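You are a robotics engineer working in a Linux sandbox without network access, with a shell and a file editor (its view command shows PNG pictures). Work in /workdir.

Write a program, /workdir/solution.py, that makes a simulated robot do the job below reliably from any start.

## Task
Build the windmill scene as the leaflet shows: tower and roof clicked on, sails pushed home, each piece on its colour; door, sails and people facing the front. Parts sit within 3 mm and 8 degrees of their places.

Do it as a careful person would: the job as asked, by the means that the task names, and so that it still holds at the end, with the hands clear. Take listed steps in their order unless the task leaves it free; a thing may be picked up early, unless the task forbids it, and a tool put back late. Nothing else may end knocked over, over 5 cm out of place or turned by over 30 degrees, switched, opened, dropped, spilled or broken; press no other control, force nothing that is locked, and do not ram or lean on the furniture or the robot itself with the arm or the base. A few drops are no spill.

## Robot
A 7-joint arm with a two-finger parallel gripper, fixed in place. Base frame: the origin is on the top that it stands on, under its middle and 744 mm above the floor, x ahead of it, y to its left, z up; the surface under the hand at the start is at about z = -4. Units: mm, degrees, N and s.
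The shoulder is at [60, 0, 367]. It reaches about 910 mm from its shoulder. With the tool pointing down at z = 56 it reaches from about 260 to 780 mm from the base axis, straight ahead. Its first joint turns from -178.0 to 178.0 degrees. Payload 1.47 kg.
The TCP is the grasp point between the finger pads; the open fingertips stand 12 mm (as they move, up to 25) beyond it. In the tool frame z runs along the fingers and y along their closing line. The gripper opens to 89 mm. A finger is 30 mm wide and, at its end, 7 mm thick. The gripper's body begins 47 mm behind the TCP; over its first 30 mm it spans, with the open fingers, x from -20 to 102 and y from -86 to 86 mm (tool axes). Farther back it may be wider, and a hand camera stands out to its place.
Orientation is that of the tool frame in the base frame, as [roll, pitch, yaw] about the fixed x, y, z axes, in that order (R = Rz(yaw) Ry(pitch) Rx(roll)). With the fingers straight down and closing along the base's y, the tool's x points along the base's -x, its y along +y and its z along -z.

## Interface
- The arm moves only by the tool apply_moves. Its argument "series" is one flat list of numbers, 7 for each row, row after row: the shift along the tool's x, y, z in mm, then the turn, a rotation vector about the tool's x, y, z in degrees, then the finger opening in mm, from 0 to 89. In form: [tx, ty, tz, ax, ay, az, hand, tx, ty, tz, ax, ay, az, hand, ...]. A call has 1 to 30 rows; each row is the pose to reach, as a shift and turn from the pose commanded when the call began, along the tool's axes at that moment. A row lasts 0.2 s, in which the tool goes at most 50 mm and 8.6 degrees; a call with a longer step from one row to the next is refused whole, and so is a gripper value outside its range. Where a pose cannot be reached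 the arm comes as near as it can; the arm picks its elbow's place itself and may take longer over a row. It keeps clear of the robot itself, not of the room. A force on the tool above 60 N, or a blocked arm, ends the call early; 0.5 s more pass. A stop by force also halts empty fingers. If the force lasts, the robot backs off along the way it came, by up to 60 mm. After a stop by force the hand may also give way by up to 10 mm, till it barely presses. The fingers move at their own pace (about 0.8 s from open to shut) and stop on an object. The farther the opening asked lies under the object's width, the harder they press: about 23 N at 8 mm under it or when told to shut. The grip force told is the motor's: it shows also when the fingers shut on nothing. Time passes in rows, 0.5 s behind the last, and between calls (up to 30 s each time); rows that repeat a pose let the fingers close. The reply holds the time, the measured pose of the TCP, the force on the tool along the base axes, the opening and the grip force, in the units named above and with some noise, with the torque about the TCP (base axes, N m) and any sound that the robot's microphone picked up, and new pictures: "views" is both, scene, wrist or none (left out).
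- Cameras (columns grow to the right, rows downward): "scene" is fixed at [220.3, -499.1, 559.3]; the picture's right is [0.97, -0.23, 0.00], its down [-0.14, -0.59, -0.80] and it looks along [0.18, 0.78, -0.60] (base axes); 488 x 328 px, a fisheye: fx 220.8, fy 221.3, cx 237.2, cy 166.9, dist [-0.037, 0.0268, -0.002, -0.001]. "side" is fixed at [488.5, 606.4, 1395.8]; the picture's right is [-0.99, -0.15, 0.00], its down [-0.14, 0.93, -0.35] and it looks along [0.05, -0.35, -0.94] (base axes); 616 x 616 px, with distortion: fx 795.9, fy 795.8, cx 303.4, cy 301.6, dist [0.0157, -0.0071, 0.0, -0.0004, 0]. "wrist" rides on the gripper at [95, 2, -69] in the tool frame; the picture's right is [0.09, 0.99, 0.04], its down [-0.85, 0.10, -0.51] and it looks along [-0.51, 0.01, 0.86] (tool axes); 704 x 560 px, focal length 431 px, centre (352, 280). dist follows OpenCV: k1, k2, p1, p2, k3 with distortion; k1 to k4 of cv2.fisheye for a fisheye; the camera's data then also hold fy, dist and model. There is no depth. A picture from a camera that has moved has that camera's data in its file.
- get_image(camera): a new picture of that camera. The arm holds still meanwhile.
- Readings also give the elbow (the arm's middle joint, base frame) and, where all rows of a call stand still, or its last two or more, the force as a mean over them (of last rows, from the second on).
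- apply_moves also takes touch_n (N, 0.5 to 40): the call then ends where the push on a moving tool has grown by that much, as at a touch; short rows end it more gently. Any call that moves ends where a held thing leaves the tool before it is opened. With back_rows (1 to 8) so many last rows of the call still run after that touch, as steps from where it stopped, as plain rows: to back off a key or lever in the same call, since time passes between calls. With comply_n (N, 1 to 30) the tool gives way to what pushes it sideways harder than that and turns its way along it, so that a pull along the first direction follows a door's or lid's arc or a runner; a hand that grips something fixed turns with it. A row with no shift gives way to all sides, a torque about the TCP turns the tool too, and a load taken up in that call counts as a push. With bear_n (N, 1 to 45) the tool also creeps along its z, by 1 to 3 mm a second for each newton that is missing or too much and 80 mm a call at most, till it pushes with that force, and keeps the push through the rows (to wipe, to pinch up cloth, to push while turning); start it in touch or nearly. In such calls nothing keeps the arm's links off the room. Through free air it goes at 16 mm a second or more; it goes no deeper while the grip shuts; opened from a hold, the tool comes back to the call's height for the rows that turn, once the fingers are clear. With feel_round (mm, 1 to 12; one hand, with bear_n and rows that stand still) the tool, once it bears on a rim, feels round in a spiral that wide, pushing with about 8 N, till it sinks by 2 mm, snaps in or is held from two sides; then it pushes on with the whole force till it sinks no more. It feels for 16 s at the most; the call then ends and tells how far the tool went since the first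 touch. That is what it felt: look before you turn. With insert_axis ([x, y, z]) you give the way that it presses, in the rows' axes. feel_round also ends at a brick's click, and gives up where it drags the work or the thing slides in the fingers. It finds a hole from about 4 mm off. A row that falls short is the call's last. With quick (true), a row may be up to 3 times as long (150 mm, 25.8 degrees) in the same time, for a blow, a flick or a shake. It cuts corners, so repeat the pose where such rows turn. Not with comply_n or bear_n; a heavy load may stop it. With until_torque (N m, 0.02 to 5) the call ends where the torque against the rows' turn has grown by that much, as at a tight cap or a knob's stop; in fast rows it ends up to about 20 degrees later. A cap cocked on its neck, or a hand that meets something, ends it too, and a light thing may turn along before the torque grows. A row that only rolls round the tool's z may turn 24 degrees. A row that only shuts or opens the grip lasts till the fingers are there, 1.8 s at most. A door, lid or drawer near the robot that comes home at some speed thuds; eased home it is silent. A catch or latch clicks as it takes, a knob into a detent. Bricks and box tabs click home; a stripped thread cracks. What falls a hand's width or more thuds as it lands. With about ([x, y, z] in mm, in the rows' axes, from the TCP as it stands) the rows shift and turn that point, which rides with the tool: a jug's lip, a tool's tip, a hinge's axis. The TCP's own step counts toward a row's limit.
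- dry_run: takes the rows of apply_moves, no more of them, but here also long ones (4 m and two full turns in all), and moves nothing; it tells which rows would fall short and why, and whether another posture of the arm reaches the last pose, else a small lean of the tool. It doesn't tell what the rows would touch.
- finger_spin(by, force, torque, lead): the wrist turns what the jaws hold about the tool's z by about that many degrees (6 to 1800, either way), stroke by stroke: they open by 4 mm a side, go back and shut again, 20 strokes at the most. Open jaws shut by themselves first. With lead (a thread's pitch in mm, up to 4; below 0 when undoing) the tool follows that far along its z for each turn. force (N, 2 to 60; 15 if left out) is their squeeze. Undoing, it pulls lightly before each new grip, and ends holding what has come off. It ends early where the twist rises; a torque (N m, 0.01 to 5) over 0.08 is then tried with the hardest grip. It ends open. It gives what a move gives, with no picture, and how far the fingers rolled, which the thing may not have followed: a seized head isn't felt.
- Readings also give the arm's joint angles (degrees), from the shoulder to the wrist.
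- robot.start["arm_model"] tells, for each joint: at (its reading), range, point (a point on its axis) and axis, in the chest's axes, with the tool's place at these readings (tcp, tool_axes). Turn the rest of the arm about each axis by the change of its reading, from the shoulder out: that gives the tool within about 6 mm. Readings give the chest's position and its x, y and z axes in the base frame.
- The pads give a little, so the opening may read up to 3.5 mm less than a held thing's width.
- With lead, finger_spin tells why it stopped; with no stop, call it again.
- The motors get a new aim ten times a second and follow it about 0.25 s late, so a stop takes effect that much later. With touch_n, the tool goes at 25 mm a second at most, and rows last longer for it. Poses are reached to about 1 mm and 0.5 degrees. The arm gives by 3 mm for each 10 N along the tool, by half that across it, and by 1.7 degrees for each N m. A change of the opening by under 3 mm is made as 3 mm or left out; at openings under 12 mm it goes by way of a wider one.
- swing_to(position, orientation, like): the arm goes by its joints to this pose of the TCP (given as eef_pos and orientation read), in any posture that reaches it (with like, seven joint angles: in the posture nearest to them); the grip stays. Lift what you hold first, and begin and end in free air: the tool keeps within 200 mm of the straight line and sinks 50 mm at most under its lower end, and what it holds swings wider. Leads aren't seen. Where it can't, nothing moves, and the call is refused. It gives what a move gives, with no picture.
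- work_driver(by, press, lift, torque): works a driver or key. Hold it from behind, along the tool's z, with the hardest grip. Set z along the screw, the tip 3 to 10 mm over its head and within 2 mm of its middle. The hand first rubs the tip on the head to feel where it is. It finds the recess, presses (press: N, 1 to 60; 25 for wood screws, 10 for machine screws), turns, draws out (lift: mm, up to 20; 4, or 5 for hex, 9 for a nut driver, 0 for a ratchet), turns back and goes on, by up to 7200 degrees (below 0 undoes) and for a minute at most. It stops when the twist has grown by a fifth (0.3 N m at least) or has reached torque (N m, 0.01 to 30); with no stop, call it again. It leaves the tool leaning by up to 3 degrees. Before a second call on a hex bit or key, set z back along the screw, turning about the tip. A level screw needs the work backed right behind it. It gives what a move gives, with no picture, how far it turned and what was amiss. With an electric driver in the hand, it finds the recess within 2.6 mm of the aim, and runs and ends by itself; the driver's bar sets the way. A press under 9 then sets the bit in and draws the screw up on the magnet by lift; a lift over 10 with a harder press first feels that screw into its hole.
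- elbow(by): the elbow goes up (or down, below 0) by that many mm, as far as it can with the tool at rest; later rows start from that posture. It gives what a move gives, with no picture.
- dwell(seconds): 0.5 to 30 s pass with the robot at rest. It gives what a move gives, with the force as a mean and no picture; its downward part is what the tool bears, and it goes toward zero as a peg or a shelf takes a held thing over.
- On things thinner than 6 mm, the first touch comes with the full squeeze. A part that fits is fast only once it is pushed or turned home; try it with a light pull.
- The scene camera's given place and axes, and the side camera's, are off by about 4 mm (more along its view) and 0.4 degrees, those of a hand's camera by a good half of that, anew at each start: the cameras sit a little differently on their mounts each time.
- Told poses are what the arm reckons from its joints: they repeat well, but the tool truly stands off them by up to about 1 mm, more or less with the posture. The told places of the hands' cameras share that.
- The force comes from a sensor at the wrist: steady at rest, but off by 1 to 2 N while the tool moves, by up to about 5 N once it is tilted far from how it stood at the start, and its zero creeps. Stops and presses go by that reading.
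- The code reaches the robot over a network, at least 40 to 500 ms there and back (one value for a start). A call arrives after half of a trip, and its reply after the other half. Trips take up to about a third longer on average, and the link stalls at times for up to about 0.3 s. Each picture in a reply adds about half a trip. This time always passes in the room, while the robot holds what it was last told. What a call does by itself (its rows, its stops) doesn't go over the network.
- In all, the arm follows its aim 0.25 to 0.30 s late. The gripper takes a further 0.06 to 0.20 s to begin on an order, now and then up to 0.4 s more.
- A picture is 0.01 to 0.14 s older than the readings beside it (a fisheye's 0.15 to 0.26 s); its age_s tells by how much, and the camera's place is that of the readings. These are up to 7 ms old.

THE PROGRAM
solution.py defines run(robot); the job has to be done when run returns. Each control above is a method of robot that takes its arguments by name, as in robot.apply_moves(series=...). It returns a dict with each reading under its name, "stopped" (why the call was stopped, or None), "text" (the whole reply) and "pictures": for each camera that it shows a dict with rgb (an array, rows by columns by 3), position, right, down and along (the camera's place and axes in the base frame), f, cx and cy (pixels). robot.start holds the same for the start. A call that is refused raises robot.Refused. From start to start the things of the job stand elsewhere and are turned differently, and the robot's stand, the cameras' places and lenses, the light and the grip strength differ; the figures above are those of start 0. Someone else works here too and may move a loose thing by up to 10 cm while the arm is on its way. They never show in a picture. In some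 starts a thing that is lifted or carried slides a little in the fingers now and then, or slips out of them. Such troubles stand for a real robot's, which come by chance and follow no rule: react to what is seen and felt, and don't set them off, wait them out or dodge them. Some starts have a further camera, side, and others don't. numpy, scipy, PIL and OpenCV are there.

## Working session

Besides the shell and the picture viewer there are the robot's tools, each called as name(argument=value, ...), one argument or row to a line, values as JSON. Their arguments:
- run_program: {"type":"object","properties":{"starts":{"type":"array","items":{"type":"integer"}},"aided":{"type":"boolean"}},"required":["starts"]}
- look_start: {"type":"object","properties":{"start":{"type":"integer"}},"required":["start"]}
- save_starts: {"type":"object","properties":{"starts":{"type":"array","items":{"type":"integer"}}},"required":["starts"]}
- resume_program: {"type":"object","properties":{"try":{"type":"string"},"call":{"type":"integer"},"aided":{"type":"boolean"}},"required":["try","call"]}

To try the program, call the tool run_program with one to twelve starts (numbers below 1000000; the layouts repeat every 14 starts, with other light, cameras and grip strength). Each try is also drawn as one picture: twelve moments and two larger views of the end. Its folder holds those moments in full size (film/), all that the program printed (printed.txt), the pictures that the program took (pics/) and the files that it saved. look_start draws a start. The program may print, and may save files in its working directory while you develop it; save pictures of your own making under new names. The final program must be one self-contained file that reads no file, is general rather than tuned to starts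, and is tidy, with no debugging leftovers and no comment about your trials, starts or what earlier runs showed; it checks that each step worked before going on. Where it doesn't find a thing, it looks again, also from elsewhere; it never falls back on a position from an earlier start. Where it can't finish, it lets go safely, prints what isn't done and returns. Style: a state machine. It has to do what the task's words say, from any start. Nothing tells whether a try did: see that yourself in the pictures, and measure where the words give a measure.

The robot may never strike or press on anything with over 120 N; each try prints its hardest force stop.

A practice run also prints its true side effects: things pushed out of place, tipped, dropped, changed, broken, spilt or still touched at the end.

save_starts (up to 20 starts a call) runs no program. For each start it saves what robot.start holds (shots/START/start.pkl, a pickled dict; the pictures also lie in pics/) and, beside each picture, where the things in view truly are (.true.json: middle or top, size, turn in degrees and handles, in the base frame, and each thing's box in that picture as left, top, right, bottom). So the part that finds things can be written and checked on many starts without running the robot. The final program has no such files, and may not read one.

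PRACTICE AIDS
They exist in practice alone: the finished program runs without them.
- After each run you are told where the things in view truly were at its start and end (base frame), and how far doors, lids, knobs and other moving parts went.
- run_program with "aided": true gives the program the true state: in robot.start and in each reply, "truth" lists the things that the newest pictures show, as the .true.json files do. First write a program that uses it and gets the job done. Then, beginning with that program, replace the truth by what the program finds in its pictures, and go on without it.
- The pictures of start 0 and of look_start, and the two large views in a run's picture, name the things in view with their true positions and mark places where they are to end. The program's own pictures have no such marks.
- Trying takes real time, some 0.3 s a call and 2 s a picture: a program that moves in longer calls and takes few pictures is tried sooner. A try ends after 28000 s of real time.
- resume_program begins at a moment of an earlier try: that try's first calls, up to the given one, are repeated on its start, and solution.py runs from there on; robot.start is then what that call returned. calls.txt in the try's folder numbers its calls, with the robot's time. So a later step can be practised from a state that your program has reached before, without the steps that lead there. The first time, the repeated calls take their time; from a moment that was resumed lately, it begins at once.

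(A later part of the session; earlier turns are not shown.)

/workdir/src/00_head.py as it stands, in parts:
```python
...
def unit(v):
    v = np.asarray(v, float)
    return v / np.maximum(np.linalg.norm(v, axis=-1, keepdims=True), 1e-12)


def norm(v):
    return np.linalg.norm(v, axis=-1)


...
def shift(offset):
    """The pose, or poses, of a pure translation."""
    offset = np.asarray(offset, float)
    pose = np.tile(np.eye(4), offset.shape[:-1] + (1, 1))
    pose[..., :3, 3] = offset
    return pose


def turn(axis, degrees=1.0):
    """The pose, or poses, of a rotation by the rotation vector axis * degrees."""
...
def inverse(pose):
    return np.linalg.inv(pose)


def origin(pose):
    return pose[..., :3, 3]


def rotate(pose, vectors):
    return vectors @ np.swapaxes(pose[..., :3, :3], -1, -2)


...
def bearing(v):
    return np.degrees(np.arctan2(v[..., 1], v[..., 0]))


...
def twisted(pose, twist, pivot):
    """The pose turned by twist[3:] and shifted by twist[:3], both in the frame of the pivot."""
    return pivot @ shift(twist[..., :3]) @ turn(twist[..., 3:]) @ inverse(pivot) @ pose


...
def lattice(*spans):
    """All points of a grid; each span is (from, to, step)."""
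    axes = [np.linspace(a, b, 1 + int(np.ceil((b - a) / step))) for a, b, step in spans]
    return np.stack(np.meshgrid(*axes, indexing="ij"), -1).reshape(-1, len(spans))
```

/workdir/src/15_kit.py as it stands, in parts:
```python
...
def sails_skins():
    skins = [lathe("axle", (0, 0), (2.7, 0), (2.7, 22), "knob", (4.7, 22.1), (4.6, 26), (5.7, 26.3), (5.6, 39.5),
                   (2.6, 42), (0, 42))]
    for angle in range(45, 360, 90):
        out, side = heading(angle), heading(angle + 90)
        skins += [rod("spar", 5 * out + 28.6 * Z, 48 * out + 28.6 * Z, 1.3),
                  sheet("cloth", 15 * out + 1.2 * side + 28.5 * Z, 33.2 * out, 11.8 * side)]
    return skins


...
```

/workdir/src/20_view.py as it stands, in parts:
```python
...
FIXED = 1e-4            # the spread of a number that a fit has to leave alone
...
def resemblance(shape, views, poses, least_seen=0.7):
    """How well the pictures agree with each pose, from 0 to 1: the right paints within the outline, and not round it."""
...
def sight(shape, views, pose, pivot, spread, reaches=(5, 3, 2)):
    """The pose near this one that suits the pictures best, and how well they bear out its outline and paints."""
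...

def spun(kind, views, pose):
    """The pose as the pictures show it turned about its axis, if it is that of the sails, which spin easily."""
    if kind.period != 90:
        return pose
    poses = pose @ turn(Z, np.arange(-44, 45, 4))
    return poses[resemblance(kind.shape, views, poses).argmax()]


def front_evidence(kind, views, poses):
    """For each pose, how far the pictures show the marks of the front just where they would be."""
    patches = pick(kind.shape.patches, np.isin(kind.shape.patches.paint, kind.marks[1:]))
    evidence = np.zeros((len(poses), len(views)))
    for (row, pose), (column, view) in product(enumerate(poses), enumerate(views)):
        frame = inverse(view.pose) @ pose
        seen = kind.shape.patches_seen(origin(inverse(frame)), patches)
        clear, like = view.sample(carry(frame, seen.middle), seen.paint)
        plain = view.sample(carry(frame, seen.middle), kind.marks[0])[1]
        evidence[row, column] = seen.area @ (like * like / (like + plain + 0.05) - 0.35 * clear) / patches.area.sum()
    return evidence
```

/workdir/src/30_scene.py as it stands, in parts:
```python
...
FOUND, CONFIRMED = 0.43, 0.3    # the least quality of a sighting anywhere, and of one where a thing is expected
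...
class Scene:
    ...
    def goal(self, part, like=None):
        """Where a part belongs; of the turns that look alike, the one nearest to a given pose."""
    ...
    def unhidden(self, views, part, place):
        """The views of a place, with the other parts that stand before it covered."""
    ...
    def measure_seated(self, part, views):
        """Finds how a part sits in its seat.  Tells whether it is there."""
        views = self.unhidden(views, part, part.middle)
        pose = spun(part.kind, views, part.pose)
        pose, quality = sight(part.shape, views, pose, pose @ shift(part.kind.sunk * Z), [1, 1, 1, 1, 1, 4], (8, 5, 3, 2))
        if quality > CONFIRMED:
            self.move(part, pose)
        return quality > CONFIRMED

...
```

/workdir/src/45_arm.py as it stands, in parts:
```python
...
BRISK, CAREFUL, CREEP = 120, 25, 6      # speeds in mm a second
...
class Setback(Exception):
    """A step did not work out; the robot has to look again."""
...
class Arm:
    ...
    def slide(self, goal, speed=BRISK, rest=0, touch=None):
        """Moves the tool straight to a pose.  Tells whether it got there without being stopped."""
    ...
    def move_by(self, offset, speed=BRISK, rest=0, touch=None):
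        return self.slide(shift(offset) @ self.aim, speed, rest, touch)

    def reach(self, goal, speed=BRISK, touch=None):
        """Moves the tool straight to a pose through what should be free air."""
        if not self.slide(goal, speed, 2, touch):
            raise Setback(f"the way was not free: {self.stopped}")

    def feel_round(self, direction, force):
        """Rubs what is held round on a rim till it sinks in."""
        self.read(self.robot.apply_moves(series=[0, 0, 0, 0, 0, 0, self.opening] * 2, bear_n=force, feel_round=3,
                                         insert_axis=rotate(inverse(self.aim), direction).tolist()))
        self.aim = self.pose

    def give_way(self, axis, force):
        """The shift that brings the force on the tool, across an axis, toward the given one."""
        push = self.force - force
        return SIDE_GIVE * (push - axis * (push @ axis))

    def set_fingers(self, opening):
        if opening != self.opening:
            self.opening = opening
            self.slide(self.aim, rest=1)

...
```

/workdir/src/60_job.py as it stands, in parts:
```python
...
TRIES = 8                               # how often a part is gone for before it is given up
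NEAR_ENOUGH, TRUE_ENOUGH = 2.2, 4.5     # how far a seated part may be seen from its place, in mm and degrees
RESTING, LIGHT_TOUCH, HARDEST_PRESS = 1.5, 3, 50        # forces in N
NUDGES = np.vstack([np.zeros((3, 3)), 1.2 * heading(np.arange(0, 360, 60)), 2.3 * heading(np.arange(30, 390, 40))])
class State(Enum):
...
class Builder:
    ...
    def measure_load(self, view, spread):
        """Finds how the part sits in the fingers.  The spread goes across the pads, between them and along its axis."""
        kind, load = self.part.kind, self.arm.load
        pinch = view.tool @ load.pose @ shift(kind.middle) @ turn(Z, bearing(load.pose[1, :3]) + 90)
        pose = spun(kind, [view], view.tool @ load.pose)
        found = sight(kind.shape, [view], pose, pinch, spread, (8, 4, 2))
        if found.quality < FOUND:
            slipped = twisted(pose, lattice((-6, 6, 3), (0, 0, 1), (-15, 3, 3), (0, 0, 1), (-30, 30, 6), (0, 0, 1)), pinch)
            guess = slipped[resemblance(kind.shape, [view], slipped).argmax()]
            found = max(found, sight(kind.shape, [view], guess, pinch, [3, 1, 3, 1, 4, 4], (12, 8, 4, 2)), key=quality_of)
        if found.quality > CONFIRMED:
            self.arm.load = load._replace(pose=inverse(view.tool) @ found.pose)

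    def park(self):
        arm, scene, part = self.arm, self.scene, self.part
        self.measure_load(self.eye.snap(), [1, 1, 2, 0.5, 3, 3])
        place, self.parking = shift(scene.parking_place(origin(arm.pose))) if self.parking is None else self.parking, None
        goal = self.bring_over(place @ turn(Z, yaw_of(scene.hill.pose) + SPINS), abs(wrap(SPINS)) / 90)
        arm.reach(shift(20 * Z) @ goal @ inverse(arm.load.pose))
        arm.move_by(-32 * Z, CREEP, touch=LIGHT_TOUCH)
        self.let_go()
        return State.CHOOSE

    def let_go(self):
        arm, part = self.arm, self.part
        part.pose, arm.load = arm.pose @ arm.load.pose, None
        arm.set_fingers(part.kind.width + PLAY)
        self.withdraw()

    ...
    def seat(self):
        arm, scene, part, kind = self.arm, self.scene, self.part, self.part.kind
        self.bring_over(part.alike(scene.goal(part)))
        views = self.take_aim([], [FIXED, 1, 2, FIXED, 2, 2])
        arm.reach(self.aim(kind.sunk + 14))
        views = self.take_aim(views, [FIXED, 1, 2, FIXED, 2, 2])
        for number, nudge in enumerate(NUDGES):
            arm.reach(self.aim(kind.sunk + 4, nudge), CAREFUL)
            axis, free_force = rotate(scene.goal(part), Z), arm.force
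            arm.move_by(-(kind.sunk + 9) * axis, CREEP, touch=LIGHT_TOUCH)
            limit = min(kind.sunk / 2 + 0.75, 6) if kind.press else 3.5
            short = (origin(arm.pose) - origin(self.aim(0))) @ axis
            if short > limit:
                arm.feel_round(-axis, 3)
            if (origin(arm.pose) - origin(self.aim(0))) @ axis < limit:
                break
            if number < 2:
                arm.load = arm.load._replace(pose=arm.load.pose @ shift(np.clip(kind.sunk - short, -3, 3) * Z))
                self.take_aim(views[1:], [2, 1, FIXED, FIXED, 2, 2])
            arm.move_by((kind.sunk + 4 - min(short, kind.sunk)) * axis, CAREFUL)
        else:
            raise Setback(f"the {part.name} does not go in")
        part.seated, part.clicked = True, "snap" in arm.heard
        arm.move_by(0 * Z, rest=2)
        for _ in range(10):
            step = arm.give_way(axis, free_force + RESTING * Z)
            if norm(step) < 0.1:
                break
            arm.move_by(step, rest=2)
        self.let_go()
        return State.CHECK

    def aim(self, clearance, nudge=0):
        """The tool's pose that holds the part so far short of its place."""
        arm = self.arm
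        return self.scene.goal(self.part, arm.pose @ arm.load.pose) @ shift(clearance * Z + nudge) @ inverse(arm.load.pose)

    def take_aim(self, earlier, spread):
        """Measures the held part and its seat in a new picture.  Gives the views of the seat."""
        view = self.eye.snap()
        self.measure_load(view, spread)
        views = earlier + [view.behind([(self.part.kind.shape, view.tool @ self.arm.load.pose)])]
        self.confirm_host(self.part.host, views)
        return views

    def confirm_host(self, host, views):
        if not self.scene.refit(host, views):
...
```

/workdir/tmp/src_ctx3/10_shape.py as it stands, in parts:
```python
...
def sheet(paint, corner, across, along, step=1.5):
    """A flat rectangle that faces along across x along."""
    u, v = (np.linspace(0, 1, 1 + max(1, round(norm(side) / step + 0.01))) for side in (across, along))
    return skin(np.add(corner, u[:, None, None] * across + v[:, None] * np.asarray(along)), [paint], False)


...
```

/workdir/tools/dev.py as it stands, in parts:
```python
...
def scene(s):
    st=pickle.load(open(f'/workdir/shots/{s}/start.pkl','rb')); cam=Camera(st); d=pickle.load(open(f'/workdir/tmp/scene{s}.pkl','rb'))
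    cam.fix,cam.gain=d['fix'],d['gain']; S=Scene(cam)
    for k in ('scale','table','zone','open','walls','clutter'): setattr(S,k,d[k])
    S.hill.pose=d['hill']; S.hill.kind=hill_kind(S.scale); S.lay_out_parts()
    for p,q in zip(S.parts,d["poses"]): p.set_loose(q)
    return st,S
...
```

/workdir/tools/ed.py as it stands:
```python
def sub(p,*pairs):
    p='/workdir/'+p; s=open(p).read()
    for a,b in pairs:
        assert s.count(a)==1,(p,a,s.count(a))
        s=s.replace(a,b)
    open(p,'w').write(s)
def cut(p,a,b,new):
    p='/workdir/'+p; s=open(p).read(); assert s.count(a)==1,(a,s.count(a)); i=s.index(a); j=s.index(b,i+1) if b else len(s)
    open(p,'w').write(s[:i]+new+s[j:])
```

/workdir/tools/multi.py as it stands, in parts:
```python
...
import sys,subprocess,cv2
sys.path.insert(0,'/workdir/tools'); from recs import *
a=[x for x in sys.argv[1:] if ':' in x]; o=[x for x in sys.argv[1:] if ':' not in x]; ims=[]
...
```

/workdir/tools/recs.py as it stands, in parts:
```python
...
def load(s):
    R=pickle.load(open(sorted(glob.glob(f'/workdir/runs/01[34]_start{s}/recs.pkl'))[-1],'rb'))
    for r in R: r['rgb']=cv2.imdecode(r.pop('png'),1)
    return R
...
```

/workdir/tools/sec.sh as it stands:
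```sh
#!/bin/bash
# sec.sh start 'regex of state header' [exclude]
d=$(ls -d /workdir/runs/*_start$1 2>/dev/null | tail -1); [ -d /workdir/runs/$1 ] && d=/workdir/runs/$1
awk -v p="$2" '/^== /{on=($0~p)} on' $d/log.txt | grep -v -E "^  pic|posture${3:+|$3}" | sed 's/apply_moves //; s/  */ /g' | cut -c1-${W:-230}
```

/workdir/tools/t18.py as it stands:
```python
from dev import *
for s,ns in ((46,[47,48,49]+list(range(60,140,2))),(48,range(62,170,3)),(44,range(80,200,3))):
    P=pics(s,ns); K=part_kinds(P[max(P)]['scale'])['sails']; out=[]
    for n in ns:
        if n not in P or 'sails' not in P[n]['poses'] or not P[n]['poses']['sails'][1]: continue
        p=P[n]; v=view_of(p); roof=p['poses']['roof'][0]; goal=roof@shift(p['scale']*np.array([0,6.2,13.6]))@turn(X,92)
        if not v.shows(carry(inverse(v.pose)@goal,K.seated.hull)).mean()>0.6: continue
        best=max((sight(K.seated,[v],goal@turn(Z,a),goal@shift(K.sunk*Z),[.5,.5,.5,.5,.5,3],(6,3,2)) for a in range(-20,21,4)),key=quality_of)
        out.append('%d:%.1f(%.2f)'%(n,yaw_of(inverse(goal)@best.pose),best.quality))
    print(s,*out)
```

```bash
cd /workdir && cat > tmp/e1.py <<'E'
import sys; sys.path.insert(0,'/workdir/tools')
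from ed import *
sub('src/15_kit.py',('''                  sheet("cloth", 15 * out + 1.2 * side + 28.5 * Z, 33.2 * out, 11.8 * side)]''',
'''                  sheet("cloth", 15 * out + 1.2 * side + 28.5 * Z, 33.2 * out, 11.8 * side),
                  sheet("cloth", 15 * out + 1.2 * side + 27.6 * Z, 11.8 * side, 33.2 * out)]'''))
cut('src/20_view.py','def spun(','def front_evidence','''def spun(kind, pose):
    """The pose; for the sails, which spin easily, also others that are turned about their axis."""
    return pose @ turn(Z, np.arange(-42, 43, 6) if kind.period == 90 else [0])


''')
sub('src/30_scene.py',('''        views = self.unhidden(views, part, part.middle)
        pose = spun(part.kind, views, part.pose)
        pose, quality = sight(part.shape, views, pose, pose @ shift(part.kind.sunk * Z), [1, 1, 1, 1, 1, 4], (8, 5, 3, 2))
''','''        views, mouth = self.unhidden(views, part, part.middle), part.pose @ shift(part.kind.sunk * Z)
        pose, quality = max((sight(part.shape, views, pose, mouth, [1, 1, 1, 1, 1, 4], (8, 5, 3, 2))
                             for pose in spun(part.kind, part.pose)), key=quality_of)
'''))
cut('src/60_job.py','        pinch = view.tool @ load.pose','    def park(','''        pose = view.tool @ load.pose
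        pinch = pose @ shift(kind.middle) @ turn(Z, bearing(load.pose[1, :3]) + 90)
        found = sight(kind.shape, [view], pose, pinch, spread, (8, 4, 2))
        if found.quality < FOUND:
            slipped = twisted(spun(kind, pose)[:, None], SLIPS, pinch).reshape(-1, 4, 4)
            guess = slipped[resemblance(kind.shape, [view], slipped).argmax()]
            other = sight(kind.shape, [view], guess, pinch, [3, 1, 3, 1, 4, 4], (12, 8, 4, 2))
            if other.quality > 1.3 * found.quality:
                found = other
        if found.quality > 0.8 * CONFIRMED:
            self.arm.load = load._replace(pose=inverse(view.tool) @ found.pose)

''')
cut('src/60_job.py','        for number, nudge in enumerate(NUDGES):','    def aim(','''        for number, nudge in enumerate(NUDGES):
            arm.reach(self.aim(kind.sunk + 4, nudge), CAREFUL)
            axis, free_force = rotate(scene.goal(part), Z), arm.force
            if self.lower_in() if axis[2] > 0.5 else self.push_in(axis, free_force):
                break
            short = self.shortfall()
            if number < 2:
                arm.load = arm.load._replace(pose=arm.load.pose @ shift(np.clip(kind.sunk - short, -3, 3) * Z))
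                self.take_aim([], [2, 1, FIXED, FIXED, 2, 2])
            arm.move_by((kind.sunk + 4 - min(short, kind.sunk)) * axis, CAREFUL)
        else:
            raise Setback(f"the {part.name} does not go in")
        part.seated, part.clicked = True, "snap" in arm.heard
        arm.relax(axis, free_force + RESTING * Z)
        self.let_go()
        return State.CHECK

    def shortfall(self):
        """How far the held part still has to go into its seat."""
        return (origin(self.arm.pose) - origin(self.aim(0))) @ rotate(self.scene.goal(self.part), Z)

    def lower_in(self):
        """Lowers the held part into its seat, feeling round if it meets the rim.  Tells whether it went in."""
        limit = min(self.part.kind.sunk / 2 + 0.3, 6)
        self.arm.move_by(-(self.shortfall() + 5) * Z, CREEP, touch=LIGHT_TOUCH)
        if self.shortfall() > limit:
            self.arm.feel_round(-Z, LIGHT_TOUCH)
        return self.shortfall() < limit

    def push_in(self, axis, free_force):
        """Pushes the held part level into its seat, so lightly that the hill stays put.  Tells whether it went home."""
        arm = self.arm
        for _ in range(6):
            arm.move_by(-(self.shortfall() + 4) * axis, CREEP, touch=FAINT_TOUCH)
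            arm.pause()
            aside = arm.give_way(axis, free_force)
            if self.shortfall() < 1.5 or norm(aside) < 0.03:
                break
            arm.move_by(0.7 * unit(aside) + 1.5 * axis, rest=1)
        return self.shortfall() < 3

''')
sub('src/60_job.py',('RESTING, LIGHT_TOUCH, HARDEST_PRESS = 1.5, 3, 50        # forces in N','RESTING, FAINT_TOUCH, LIGHT_TOUCH, HARDEST_PRESS = 1.3, 1.5, 3, 50      # forces in N'),
('''40))])
''','''40))])
SLIPS = lattice((-6, 6, 3), (0, 0, 1), (-15, 3, 3), (0, 0, 1), (-30, 30, 6), (0, 0, 1))
'''),
('''NEAR_ENOUGH, TRUE_ENOUGH = 2.2, 4.5 ''','''NEAR_ENOUGH, TRUE_ENOUGH = 2.2, 5.0 '''))
sub('src/45_arm.py',('''    def set_fingers(self, opening):''','''    def pause(self):
        """Holds still for a steady reading of the force."""
        self.slide(self.aim, rest=2)

    def relax(self, axis, force):
        """Gives way a little across an axis, till the force on the tool is about the given one."""
        start = origin(self.aim)
        self.pause()
        for _ in range(10):
            step = self.give_way(axis, force)
            if norm(step) < 0.1 or norm(origin(self.aim) - start) > 1.6:
                break
            self.move_by(step, rest=2)

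    def set_fingers(self, opening):'''))
E
python tmp/e1.py && ./build.sh && cd tools && python t18.py && python show.py 46 45 48 42 43 part=sails size=380
```

```text
1993 solution.py
46 47:-0.2(0.45) 48:-1.4(0.41) 60:-0.7(0.46)
48 62:-1.1(0.51) 137:6.6(0.42) 155:-8.0(0.37)
44 89:7.8(0.14) 101:-12.1(0.09) 104:4.8(0.18) 107:15.8(0.07) 113:0.5(0.46) 164:-0.5(0.40) 179:1.0(0.57) 182:1.2(0.47)
```

View /workdir/tmp/a.png

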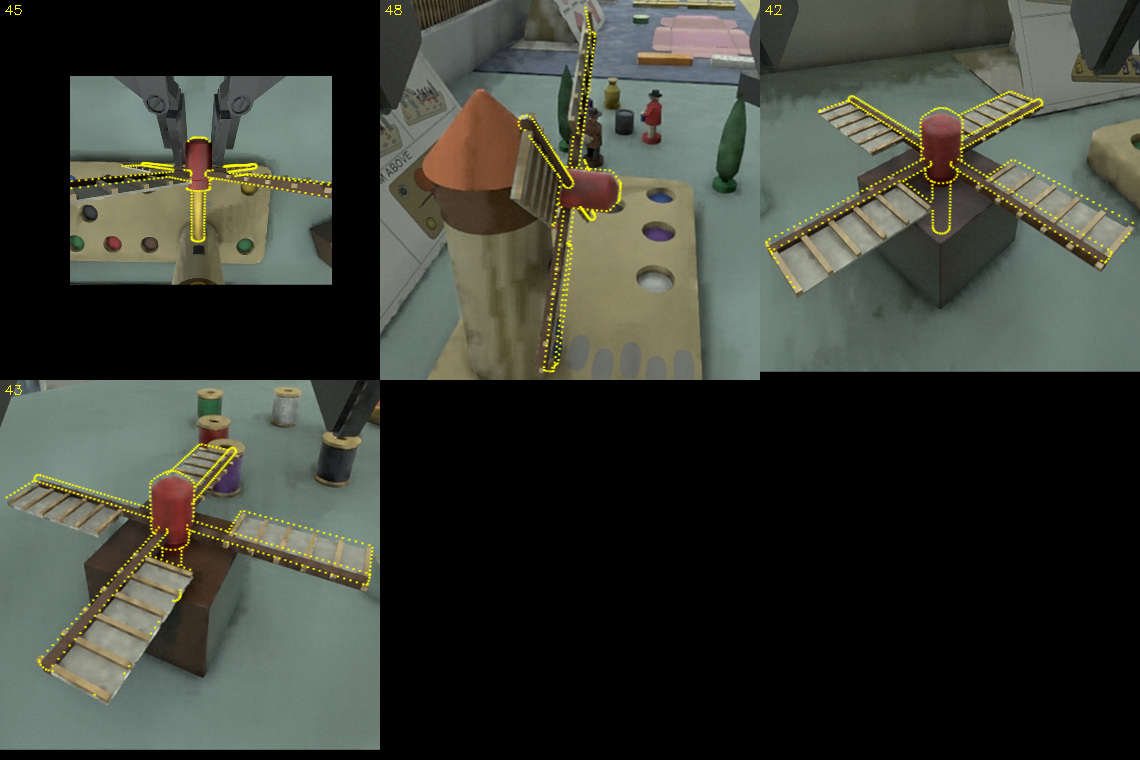

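run_program(
  starts=[50,51,52,53,54,55,56,57],
  aided=true,
)

```text
start 50: the program ran to its end; ended at 1074 s after 695 calls; force stops 0; side effects: none; picture: runs/018_start50/film.png
truly, at the start (base frame, mm): plaster hill middle [373.0, 332.0, 6.0], turned -92.0 degrees; sail cross middle [518.0, 598.0, 24.0], turned -177.0 degrees; clay cypress middle [266.0, 62.0, 48.0], turned -113.0 degrees; clay cypress middle [209.0, 156.0, 48.0], turned -123.0 degrees; brown shepherd figure middle [355.0, -32.0, 29.0], turned 176.0 degrees; red drummer figure middle [402.0, -120.0, 29.0], turned 78.0 degrees; clay well middle [282.0, -135.0, 9.0], turned 113.0 degrees; clay sack middle [414.0, 19.0, 17.0], turned -80.0 degrees; white miller figure middle [428.0, 102.0, 29.0], turned 28.0 degrees; purple lavender seller figure middle [294.0, -73.0, 29.0], turned -132.0 degrees; blue water carrier figure middle [359.0, 91.0, 29.0], turned -132.0 degrees; mill tower middle [330.0, 614.0, 21.0], turned -7.0 degrees; mill roof middle [201.0, 314.0, 28.0], turned 5.0 degrees; sail holder middle [452.0, 574.0, 17.0], turned -128.0 degrees; leaflet middle [607.0, 255.0, 124.0], turned -93.0 degrees; red cotton reel middle [295.0, 770.0, 17.0], turned -76.0 degrees
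truly, at the end (base frame, mm): plaster hill middle [373.0, 329.0, 6.0], turned -91.0 degrees; sail cross middle [384.0, 389.0, 139.0], turned 149.0 degrees; clay cypress middle [418.0, 195.0, 65.0], turned -114.0 degrees; clay cypress middle [425.0, 461.0, 65.0], turned -116.0 degrees; brown shepherd figure middle [419.0, 311.0, 46.0], turned -91.0 degrees; red drummer figure middle [419.0, 252.0, 46.0], turned -92.0 degrees; clay well middle [369.0, 221.0, 25.0], turned -44.0 degrees; clay sack middle [329.0, 464.0, 33.0], turned 112.0 degrees; white miller figure middle [324.0, 313.0, 46.0], turned -91.0 degrees; purple lavender seller figure middle [322.0, 255.0, 46.0], turned -91.0 degrees; blue water carrier figure middle [320.0, 197.0, 46.0], turned -90.0 degrees; mill tower middle [409.0, 388.0, 66.0], turned -92.0 degrees; mill roof middle [409.0, 388.0, 150.0], turned -90.0 degrees

start 51: the program ran to its end; ended at 1187 s after 795 calls; force stops 0; side effects: none; picture: runs/018_start51/film.png
truly, at the start (base frame, mm): plaster hill middle [486.0, 142.0, 4.0], turned -129.0 degrees; sail cross middle [708.0, 319.0, 36.0], turned -131.0 degrees; clay cypress middle [364.0, -151.0, 48.0], turned -115.0 degrees; clay cypress middle [434.0, -291.0, 48.0], turned -123.0 degrees; brown shepherd figure middle [478.0, -103.0, 28.0], turned -54.0 degrees; red drummer figure middle [299.0, 276.0, 28.0], turned -119.0 degrees; clay well middle [210.0, 119.0, 7.0], turned 48.0 degrees; clay sack middle [336.0, 138.0, 15.0], turned 158.0 degrees; white miller figure middle [418.0, 329.0, 28.0], turned 94.0 degrees; purple lavender seller figure middle [293.0, -44.0, 28.0], turned -81.0 degrees; blue water carrier figure middle [320.0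, 214.0, 28.0], turned 130.0 degrees; mill tower middle [452.0, 429.0, 20.0], turned 175.0 degrees; mill roof middle [589.0, 353.0, 27.0], turned -34.0 degrees
truly, at the end (base frame, mm): plaster hill middle [487.0, 142.0, 4.0], turned -129.0 degrees; sail cross middle [533.0, 186.0, 144.0], turned 52.0 degrees; clay cypress middle [439.0, 1.0, 66.0], turned -86.0 degrees; clay cypress middle [615.0, 219.0, 66.0], turned -52.0 degrees; brown shepherd figure middle [514.0, 97.0, 45.0], turned -129.0 degrees; red drummer figure middle [476.0, 50.0, 45.0], turned -130.0 degrees; clay well middle [413.0, 56.0, 24.0], turned 145.0 degrees; clay sack middle [534.0, 283.0, 32.0], turned -90.0 degrees; white miller figure middle [435.0, 160.0, 45.0], turned -128.0 degrees; purple lavender seller figure middle [396.0, 113.0, 45.0], turned -129.0 degrees; blue water carrier figure middle [358.0, 67.0, 45.0], turned -128.0 degrees; mill tower middle [554.0, 169.0, 67.0], turned -129.0 degrees; mill roof middle [554.0, 169.0, 155.0], turned -129.0 degrees

start 52: the program ran to its end; ended at 573 s after 416 calls; force stops 0; side effects: none; picture: runs/018_start52/film.png
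truly, at the start (base frame, mm): plaster hill middle [507.0, 115.0, 5.0], turned -134.0 degrees; sail cross middle [707.0, 325.0, 38.0], turned -35.0 degrees; clay cypress middle [367.0, -129.0, 50.0], turned -148.0 degrees; clay cypress middle [197.0, -151.0, 50.0], turned -115.0 degrees; brown shepherd figure middle [289.0, -24.0, 30.0], turned -92.0 degrees; red drummer figure middle [321.0, -99.0, 30.0], turned 88.0 degrees; clay well middle [255.0, 69.0, 8.0], turned 79.0 degrees; clay sack middle [507.0, -231.0, 16.0], turned 46.0 degrees; white miller figure middle [213.0, -51.0, 30.0], turned -58.0 degrees; purple lavender seller figure middle [340.0, -173.0, 30.0], turned -90.0 degrees; blue water carrier figure middle [430.0, -172.0, 30.0], turned 147.0 degrees; mill tower middle [465.0, 298.0, 21.0], turned -160.0 degrees; mill roof middle [554.0, 440.0, 28.0], turned -113.0 degrees; sail holder middle [707.0, 325.0, 16.0], turned -113.0 degrees; leaflet middle [674.0, -26.0, 122.0], turned -133.0 degrees
truly, at the end (base frame, mm): plaster hill middle [510.0, 113.0, 5.0], turned -135.0 degrees; sail cross middle [494.0, 216.0, 42.0], turned 40.0 degrees; clay cypress middle [367.0, -129.0, 50.0], turned -148.0 degrees; clay cypress middle [197.0, -151.0, 50.0], turned -115.0 degrees; brown shepherd figure middle [289.0, -24.0, 30.0], turned -92.0 degrees; red drummer figure middle [321.0, -99.0, 30.0], turned 88.0 degrees; clay well middle [255.0, 69.0, 8.0], turned 79.0 degrees; clay sack middle [507.0, -231.0, 16.0], turned 46.0 degrees; white miller figure middle [213.0, -51.0, 30.0], turned -58.0 degrees; purple lavender seller figure middle [340.0, -173.0, 30.0], turned -90.0 degrees; blue water carrier figure middle [430.0, -172.0, 30.0], turned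 147.0 degrees; mill tower middle [580.0, 133.0, 69.0], turned -133.0 degrees; mill roof middle [580.0, 133.0, 157.0], turned -133.0 degrees

start 53: the program ran to its end; ended at 1207 s after 696 calls; force stops 0; side effects: none; picture: runs/018_start53/film.png
truly, at the start (base frame, mm): plaster hill middle [198.0, 460.0, 12.0], turned 15.0 degrees; sail cross middle [398.0, 734.0, 32.0], turned -10.0 degrees; clay cypress middle [143.0, 315.0, 58.0], turned -117.0 degrees; clay cypress middle [447.0, 39.0, 58.0], turned -57.0 degrees; brown shepherd figure middle [417.0, 198.0, 37.0], turned 112.0 degrees; red drummer figure middle [377.0, 263.0, 37.0], turned 46.0 degrees; clay well middle [330.0, 158.0, 15.0], turned 120.0 degrees; clay sack middle [280.0, 187.0, 23.0], turned -120.0 degrees; white miller figure middle [160.0, 100.0, 37.0], turned -69.0 degrees; purple lavender seller figure middle [350.0, 308.0, 37.0], turned 23.0 degrees; blue water carrier figure middle [409.0, 318.0, 37.0], turned -135.0 degrees; mill tower middle [192.0, 632.0, 28.0], turned -166.0 degrees; mill roof middle [117.0, 764.0, 35.0], turned 63.0 degrees
truly, at the end (base frame, mm): plaster hill middle [198.0, 461.0, 12.0], turned 15.0 degrees; sail cross middle [134.0, 454.0, 155.0], turned -164.0 degrees; clay cypress middle [324.0, 548.0, 75.0], turned -158.0 degrees; clay cypress middle [46.0, 474.0, 75.0], turned 87.0 degrees; brown shepherd figure middle [203.0, 514.0, 55.0], turned 16.0 degrees; red drummer figure middle [263.0, 530.0, 55.0], turned 17.0 degrees; clay well middle [312.0, 490.0, 33.0], turned 22.0 degrees; clay sack middle [74.0, 374.0, 41.0], turned -162.0 degrees; white miller figure middle [230.0, 414.0, 55.0], turned 16.0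 degrees; purple lavender seller figure middle [291.0, 430.0, 55.0], turned 14.0 degrees; blue water carrier figure middle [350.0, 446.0, 55.0], turned 16.0 degrees; mill tower middle [127.0, 479.0, 77.0], turned 15.0 degrees; mill roof middle [127.0, 479.0, 166.0], turned 16.0 degrees

start 54: the program ran to its end; ended at 1135 s after 719 calls; force stops 0; side effects: none; picture: runs/018_start54/film.png
truly, at the start (base frame, mm): plaster hill middle [359.0, 396.0, 4.0], turned -95.0 degrees; sail cross middle [432.0, 713.0, 35.0], turned -29.0 degrees; clay cypress middle [419.0, 52.0, 47.0], turned -73.0 degrees; clay cypress middle [435.0, 97.0, 47.0], turned -85.0 degrees; brown shepherd figure middle [553.0, 96.0, 27.0], turned -178.0 degrees; red drummer figure middle [294.0, 53.0, 27.0], turned -157.0 degrees; clay well middle [377.0, -21.0, 7.0], turned -29.0 degrees; clay sack middle [359.0, 139.0, 15.0], turned -128.0 degrees; white miller figure middle [257.0, 24.0, 27.0], turned -127.0 degrees; purple lavender seller figure middle [406.0, 191.0, 27.0], turned -159.0 degrees; blue water carrier figure middle [470.0, 362.0, 27.0], turned 96.0 degrees; mill tower middle [180.0, 386.0, 19.0], turned 27.0 degrees; mill roof middle [194.0, 497.0, 26.0], turned -38.0 degrees
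truly, at the end (base frame, mm): plaster hill middle [359.0, 396.0, 4.0], turned -95.0 degrees; sail cross middle [432.0, 713.0, 35.0], turned -29.0 degrees; clay cypress middle [420.0, 525.0, 63.0], turned 168.0 degrees; clay cypress middle [396.0, 257.0, 63.0], turned 67.0 degrees; brown shepherd figure middle [404.0, 374.0, 44.0], turned -98.0 degrees; red drummer figure middle [399.0, 315.0, 44.0], turned -97.0 degrees; clay well middle [346.0, 288.0, 23.0], turned 114.0 degrees; clay sack middle [323.0, 535.0, 31.0], turned -54.0 degrees; white miller figure middle [307.0, 383.0, 44.0], turned -96.0 degrees; purple lavender seller figure middle [302.0, 325.0, 44.0], turned -96.0 degrees; blue water carrier figure middle [296.0, 266.0, 44.0], turned -95.0 degrees; mill tower middle [399.0, 453.0, 65.0], turned -92.0 degrees; mill roof middle [399.0, 453.0, 149.0], turned 30.0 degrees

start 55: the program ran to its end; ended at 833 s after 529 calls; force stops 0; side effects: none; picture: runs/018_start55/film.png
truly, at the start (base frame, mm): plaster hill middle [310.0, 337.0, 6.0], turned -91.0 degrees; sail cross middle [392.0, 656.0, 32.0], turned -179.0 degrees; clay cypress middle [338.0, 29.0, 53.0], turned -65.0 degrees; clay cypress middle [478.0, 54.0, 53.0], turned -54.0 degrees; brown shepherd figure middle [262.0, -82.0, 32.0], turned 27.0 degrees; red drummer figure middle [413.0, 98.0, 32.0], turned 15.0 degrees; clay well middle [441.0, 287.0, 9.0], turned -30.0 degrees; clay sack middle [309.0, -62.0, 18.0], turned -3.0 degrees; white miller figure middle [182.0, 40.0, 32.0], turned 138.0 degrees; purple lavender seller figure middle [464.0, -25.0, 32.0], turned -74.0 degrees; blue water carrier figure middle [395.0, -43.0, 32.0],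 turned 121.0 degrees; mill tower middle [98.0, 421.0, 23.0], turned 113.0 degrees; mill roof middle [221.0, 576.0, 30.0], turned -6.0 degrees; leaflet middle [568.0, 336.0, 130.0], turned -88.0 degrees
truly, at the end (base frame, mm): plaster hill middle [310.0, 337.0, 6.0], turned -91.0 degrees; sail cross middle [392.0, 656.0, 32.0], turned -179.0 degrees; clay cypress middle [365.0, 484.0, 71.0], turned -14.0 degrees; clay cypress middle [361.0, 189.0, 71.0], turned 55.0 degrees; brown shepherd figure middle [362.0, 318.0, 50.0], turned -91.0 degrees; red drummer figure middle [362.0, 253.0, 50.0], turned -92.0 degrees; clay well middle [307.0, 218.0, 27.0], turned 174.0 degrees; clay sack middle [259.0, 485.0, 36.0], turned 114.0 degrees; white miller figure middle [255.0, 319.0, 50.0], turned -93.0 degrees; purple lavender seller figure middle [254.0, 255.0, 50.0], turned -89.0 degrees; blue water carrier figure middle [253.0, 190.0, 50.0], turned -89.0 degrees; mill tower middle [129.0, 479.0, 60.0], turned 72.0 degrees; mill roof middle [221.0, 576.0, 30.0], turned -6.0 degrees

start 56: the program ran to its end; ended at 891 s after 542 calls; force stops 0; side effects: none; picture: runs/018_start56/film.png
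truly, at the start (base frame, mm): plaster hill middle [598.0, 98.0, 9.0], turned -137.0 degrees; sail cross middle [844.0, 283.0, 44.0], turned 41.0 degrees; clay cypress middle [428.0, -306.0, 57.0], turned -134.0 degrees; clay cypress middle [387.0, -175.0, 57.0], turned -144.0 degrees; brown shepherd figure middle [601.0, -93.0, 35.0], turned 136.0 degrees; red drummer figure middle [171.0, -75.0, 35.0], turned -166.0 degrees; clay well middle [402.0, 190.0, 13.0], turned 133.0 degrees; clay sack middle [432.0, -157.0, 21.0], turned 162.0 degrees; white miller figure middle [444.0, -77.0, 35.0], turned -90.0 degrees; purple lavender seller figure middle [504.0, 199.0, 35.0], turned 127.0 degrees; blue water carrier figure middle [450.0, 278.0, 35.0], turned 103.0 degrees; mill tower middle [573.0, 319.0, 27.0], turned -135.0 degrees; mill roof middle [507.0, 424.0, 34.0], turned 27.0 degrees; leaflet middle [759.0, -130.0, 136.0], turned -138.0 degrees
truly, at the end (base frame, mm): plaster hill middle [599.0, 98.0, 9.0], turned -137.0 degrees; sail cross middle [655.0, 136.0, 158.0], turned -135.0 degrees; clay cypress middle [745.0, 162.0, 75.0], turned -101.0 degrees; clay cypress middle [528.0, -44.0, 75.0], turned -168.0 degrees; brown shepherd figure middle [621.0, 47.0, 54.0], turned -137.0 degrees; red drummer figure middle [574.0, 2.0, 54.0], turned -137.0 degrees; clay well middle [510.0, 17.0, 31.0], turned -174.0 degrees; clay sack middle [671.0, 241.0, 40.0], turned -22.0 degrees; white miller figure middle [547.0, 126.0, 54.0], turned -136.0 degrees; purple lavender seller figure middle [499.0, 81.0, 54.0], turned -137.0 degrees; blue water carrier figure middle [453.0, 36.0, 54.0], turned -136.0 degrees; mill tower middle [674.0, 117.0, 77.0],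 turned -137.0 degrees; mill roof middle [674.0, 117.0, 170.0], turned -135.0 degrees

start 57: the program ran to its end; ended at 3050 s after 1466 calls; force stops 0; side effects: none; picture: runs/018_start57/film.png
truly, at the start (base frame, mm): plaster hill middle [381.0, 226.0, 6.0], turned -23.0 degrees; sail cross middle [855.0, 177.0, 28.0], turned -26.0 degrees; clay cypress middle [208.0, -233.0, 47.0], turned -119.0 degrees; clay cypress middle [219.0, 62.0, 47.0], turned -137.0 degrees; brown shepherd figure middle [524.0, 44.0, 28.0], turned -129.0 degrees; red drummer figure middle [243.0, -127.0, 28.0], turned -108.0 degrees; clay well middle [393.0, -145.0, 9.0], turned -161.0 degrees; clay sack middle [197.0, -74.0, 16.0], turned -126.0 degrees; white miller figure middle [483.0, -289.0, 28.0], turned 166.0 degrees; purple lavender seller figure middle [302.0, -137.0, 28.0], turned 111.0 degrees; blue water carrier figure middle [296.0, 53.0, 28.0], turned -48.0 degrees; mill tower middle [567.0, 352.0, 21.0], turned -171.0 degrees; mill roof middle [544.0, 502.0, 27.0], turned -94.0 degrees; leaflet middle [655.0, -91.0, 131.0], turned -137.0 degrees
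truly, at the end (base frame, mm): plaster hill middle [419.0, 334.0, 6.0], turned -48.0 degrees; sail cross middle [348.0, 340.0, 42.0], turned 178.0 degrees; clay cypress middle [539.0, 269.0, 63.0], turned -100.0 degrees; clay cypress middle [367.0, 459.0, 63.0], turned -62.0 degrees; brown shepherd figure middle [463.0, 352.0, 44.0], turned -48.0 degrees; red drummer figure middle [500.0, 309.0, 44.0], turned -48.0 degrees; clay well middle [487.0, 256.0, 25.0], turned -60.0 degrees; clay sack middle [298.0, 398.0, 32.0], turned -3.0 degrees; white miller figure middle [440.0, 34.0, 28.0], turned -47.0 degrees; purple lavender seller figure middle [432.0, 248.0, 44.0], turned -47.0 degrees; blue water carrier figure middle [469.0, 207.0, 44.0], turned -47.0 degrees; mill tower middle [404.0, 398.0, 64.0], turned -47.0 degrees; mill roof middle [404.0, 398.0, 144.0], turned -48.0 degrees
```

```bash
cd /workdir && cat > tools/sum.sh <<'E'
#!/bin/bash
# sum.sh runno
for d in /workdir/runs/$1_start*; do echo "## ${d##*start} (L$(( ${d##*start} % 14 )))"; grep -e SETBACK -e LOST -e CRASH -e GIVEUP -e "^END" -e "Not done" -e "is built" $d/log.txt | sed 's/SETBACK //; s/^ *//' | cut -c1-110 | uniq -c | sed 's/^ *1 //; s/^ *//' | tr '\n' '|' | cut -c1-${W:-900}; echo; done
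E
chmod +x tools/sum.sh; tools/sum.sh 018
```

```text
## 50 (L8)
LOST sack check|check: the sack is not in its place|The scene is built.|END calls [695, 151] t 807 cpu 64|

## 51 (L9)
LOST sails inspect|seat: a swing was refused: it found no way there; nothing moved|The scene is built.|END calls [794, 176] t 859 cpu 70|

## 52 (L10)
seat: a swing was refused: it found no way there; nothing moved|seat: the sails does not go in|13 park: the sails can't be put down as it is held|Not done: sails, left cypress, right cypress, drummer, shepherd, sack, well, water carrier, lavender seller, m|END calls [415, 67] t 461 cpu 31|

## 53 (L11)
seat: a swing was refused: it found no way there; nothing moved|The scene is built.|END calls [695, 149] t 848 cpu 76|

## 54 (L12)
LOST roof watch|inspect: the roof is no longer where it was|6 press: the roof did not click|Not done: roof, sails.|END calls [719, 144] t 784 cpu 49|

## 55 (L13)
park: the part slipped from the fingers|LOST tower recover|5 pick: the fingers did not close on the tower|Not done: tower, roof, sails.|END calls [529, 130] t 596 cpu 54|

## 56 (L0)
pick: there is no room to grip the tower|The scene is built.|END calls [542, 117] t 644 cpu 56|

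## 57 (L1)
LOST roof watch|inspect: the roof is no longer where it was|LOST hill confirm_host|check: the hill is no longer where it was|LOST sails check|check: the sails is not in its place|LOST hill confirm_host|check: the hill is no longer where it was|LOST sails check|check: the sails is not in its place|seat: the miller does not go in|LOST hill confirm_host|seat: the hill is no longer where it was|seat: the miller does not go in|LOST hill confirm_host|seat: the hill is no longer where it was|seat: the miller does not go in|GIVEUP|Not done: sails, miller.|END calls [1466, 256] t 2959 cpu 82|
```

```bash
cd /workdir; W=150 tools/sec.sh 52 '(PICK|SEAT|PARK|RECOVER) sails' 'off|refit (tower|roof)' | head -62
```

```text
== PICK sails call 170 t 212 cpu 22
 grip cost 3.1 pitch 45 aside 11 h 32 spin 90 [ 51.5 56.7 -21.7 71.8 -36.5 47.9 -79.5]
 confirm_place sails 1 q 0.39 [ 0.2 -0.1 -0. ] [-0. 0. 0.] ERR [ 2.2 0.9 -1.1] yaw -0.9 tilt 0.6/0
 177 [54.7 -0.1 53.5 -0. 0. -0. 32. ] at [700.4, 332.3, 81.3] F [1.49, -0.14, 0.23] w 32.5 
 gripped 19.2 27.8 of 20.0
== SEAT sails call 180 t 224 cpu 24
SETBACK seat: a swing was refused: it found no way there; nothing moved
== RECOVER sails call 180 t 224 cpu 24
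== PARK sails call 181 t 225 cpu 24
 measure_load sails 1 q 0.27 [ 0.9 -0.7 0.6] [ 0.4 -0.8 -2.5] ERR [ 1. 1.3 -0. ] yaw -3.2 tilt 0.3/0
 measure_load sails 1 q 0.31 [-3.3 0.3 0.4] [-1.2 -0.3 1.4] ERR [ 5.1 -2. -2.6] yaw -11.1 tilt 11.7/0
 188 [23. -0.2 22.3 -0. -0. 0. 0. ] at [393.0, 294.6, 73.1] F [-0.8, 0.6, 1.5] w 19.2 stopped in row 20: tou 
== PICK sails call 197 t 242 cpu 25
 grip cost 2.6 pitch 45 aside 11 h 32 spin 0 [45.4 47.3 -1. 78.3 -2.6 99.6 -3.6]
 confirm_place sails 1 q 0.53 [ 1.1 -0.1 -0. ] [ 0. -0. -0.] ERR [ 1.4 -0.6 -0.4] yaw -0.2 tilt 0.4/0
 202 [54.4 -0.4 53.8 -0. -0. -0. 32. ] at [392.9, 307.9, 73.9] F [-0.62, 0.68, 0.18] w 31.6 
 gripped 19.2 28.4 of 20.0
== SEAT sails call 205 t 251 cpu 27
 measure_load sails 1 q 0.34 [ 0. 0.2 -0.2] [ 0. -0.1 3.8] ERR [-0.6 0.9 0.1] yaw 2.5 tilt 90.3/91
 measure_load sails 1 q 0.31 [4. 2. 1.6] [-2.4 1.5 2. ] ERR [0.1 1.5 7.9] yaw 41.1 tilt 106.7/91
 refit hill 1 q 0.52 [ 0.3 -0.7 0.2] [-0. 0. 0.2] ERR [0.7 0.2 0.7] yaw -0.4 tilt 0.0/0
 210 [26.3 2.4 24.9 3. -0.3 2.4 0. ] at [485.8, 217.6, 156.4] F [1.39, -0.21, -0.62] w 19.2 
 measure_load sails 1 q 0.33 [ 0. -0.2 -0.2] [ 0. -0.2 -0. ] ERR [ 0.3 -0.3 0.4] yaw 0.7 tilt 90.0/90
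 measure_load sails 1 q 0.27 [-2.7 -0.2 0.9] [0.1 0.3 6.1] ERR [ 1.4 -0.3 8. ] yaw 33.5 tilt 107.4/90
 refit hill 2 q 0.58 [-0. -0.3 0.1] [0. 0. 0.] ERR [0.5 0.4 0.8] yaw -0.4 tilt 0.0/0
 212 [ 6.9 -0.3 6.4 -0.1 -0.2 0. 0. ] at [492.7, 211.9, 157.4] F [1.19, -0.21, -0.62] w 19.2 
 213 [33.4 -0.1 32.8 -0. -0. -0. 0. ] at [498.7, 206.3, 157.0] F [1.2, -0.2, -0.7] w 19.2 stopped in row 8: touc 
 214 [ 0. -0. 0. -0. -0. -0. 0.] at [498.7, 206.2, 157.0] F [1.19, -0.24, -0.64] w 19.2 
 measure_load sails 1 q 0.19 [ 0.3 -0.2 0. ] [ 0. -1.6 0.6] ERR [-2.4 1.9 0.7] yaw -30.6 tilt 91.6/90
 measure_load sails 1 q 0.28 [-0.6 0.2 0.3] [-0.8 3.6 0.5] ERR [ 0.3 -0.7 1.4] yaw -42.3 tilt 110.4/90
 refit hill 1 q 0.60 [ 0.3 -0. -0.2] [-0. 0. -0.] ERR [0.2 0.2 0.6] yaw -0.4 tilt 0.0/0
 216 [-5.7 0. -5.6 -0. -0. -0. 0. ] at [492.5, 211.8, 157.7] F [1.1, 0.2, -0.4] w 19.2 
 217 [ 11.5 -8.9 -3.8 -19. -20.2 -13.6 0. ] at [502.7, 214.1, 168.0] F [-0.02, 0.13, -0.66] w 19.2 
 218 [42.4 0.3 19. -0. 0. -0. 0. ] at [508.3, 208.9, 167.6] F [0.1, 0.1, -1.0] w 19.2 stopped in row 7: touc 
 219 [ 0. 0. 0. -0. 0. -0. 0.] at [508.2, 208.9, 168.4] F [0.06, 0.26, -0.73] w 19.2 
 220 [-1.4 -0.7 -0.6 -0. 0. -0. 0. ] at [507.7, 210.6, 168.2] F [0.0, 0.3, -1.1] w 19.2 
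 221 [36.8 0.3 16.5 -0. 0. -0. 0. ] at [508.7, 209.5, 167.8] F [-0.4, 0.8, -0.5] w 19.2 stopped in row 4: touc 
 222 [ 0. 0. 0. -0. 0. -0. 0.] at [508.9, 209.3, 168.3] F [-0.25, 0.52, -0.66] w 19.2 
 measure_load sails 1 q 0.26 [-2.4 0.4 -0. ] [ 0. 0.3 -3.2] ERR [-0.8 0.9 -0.3] yaw -2.2 tilt 90.0/70
 measure_load sails 1 q 0.32 [2.6 0.5 0.9] [-0.2 -0.4 2.2] ERR [-0.2 -1.6 -3.2] yaw -21.5 tilt 85.2/70
 refit hill 1 q 0.51 [-0.5 1.1 0.4] [ 0. -0. -0.2] ERR [ 0.4 -0.2 1. ] yaw 0.5 tilt 0.0/0
 224 [-7.2 -0.1 -3.2 -0. 0. -0. 0. ] at [502.7, 214.7, 168.7] F [-0.2, 0.0, -0.7] w 19.2 
 225 [ 5.1 -0.7 -1.2 -3. 0.2 -1.2 0. ] at [506.6, 213.5, 170.7] F [0.22, 0.34, -0.55] w 19.2 
 226 [42.8 0.3 19.4 -0. -0. 0. 0. ] at [509.8, 210.1, 170.9] F [-0.3, 0.8, -0.8] w 19.2 stopped in row 5: touc 
 227 [-0. 0. -0. -0. -0. 0. 0.] at [509.8, 210.1, 170.9] F [-0.33, 0.53, -0.9] w 19.2 
 228 [-1.7 0.1 0. -0. -0. 0. 0. ] at [508.4, 211.0, 170.5] F [0.1, 0.4, -0.9] w 19.2 
 229 [40. 0.3 18.2 -0. -0. 0. 0. ] at [509.7, 210.5, 170.1] F [-0.3, 0.6, -0.8] w 19.2 stopped in row 3: touc 
 230 [ 0. 0. 0. -0. -0. 0. 0.] at [509.7, 210.5, 170.1] F [-0.21, 0.46, -0.68] w 19.2 
 231 [-1.6 0.4 -0.1 -0. -0. 0. 0. ] at [508.4, 211.2, 169.5] F [0.1, 0.1, -0.8] w 19.2 
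 232 [40.2 0.3 18.2 -0. -0. 0. 0. ] at [509.5, 209.8, 169.5] F [-0.3, 0.7, -0.8] w 19.2 stopped in row 3: touc 
 233 [ 0. 0. 0. -0. -0. 0. 0.] at [509.4, 209.7, 170.2] F [-0.24, 0.74, -0.91] w 19.2 
 234 [-1.6 -0.3 -0. -0. -0. 0. 0. ] at [507.9, 210.3, 168.6] F [0.0, 0.0, -0.7] w 19.2 
 235 [40. 0.3 18.1 -0. -0. 0. 0. ] at [509.5, 209.7, 169.3] F [-0.2, 0.4, -0.9] w 19.2 stopped in row 3: touc 
 236 [ 0. 0. 0. -0. -0. 0. 0.] at [509.5, 209.8, 169.3] F [-0.08, 0.36, -0.74] w 19.2 
 237 [-1.6 0.3 -0. -0. -0. 0. 0. ] at [508.3, 210.6, 169.2] F [0.1, 0.2, -0.6] w 19.2 
 238 [39.9 0.3 18.1 -0. -0. 0. 0. ] at [509.5, 209.4, 168.0] F [-0.3, 0.8, -0.7] w 19.2 stopped in row 3: touc 
 239 [ 0. 0. -0. -0. -0. 0. 0.] at [509.5, 209.4, 169.0] F [-0.1, 0.47, -0.9] w 19.2 
 240 [-1.7 -0.1 0. -0. -0. 0. 0. ] at [508.2, 210.1, 167.8] F [0.2, 0.1, -0.7] w 19.2 
 241 [39.6 0.3 18. -0. -0. 0. 0. ] at [509.4, 209.2, 168.3] F [-0.2, 0.5, -0.7] w 19.2 stopped in row 4: touc 
 242 [-0. -0. -0. -0. -0. 0. 0.] at [509.4, 209.2, 168.3] F [-0.24, 0.44, -0.69] w 19.2 
 243 [-1.6 0.4 -0.1 -0. -0. 0. 0. ] at [508.0, 209.8, 168.1] F [0.0, 0.0, -0.8] w 19.2 
 244 [-3.6 -0. -1.7 -0. -0. 0. 0. ] at [505.4, 212.1, 167.6] F [0.2, 0.3, -0.6] w 19.2 
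```

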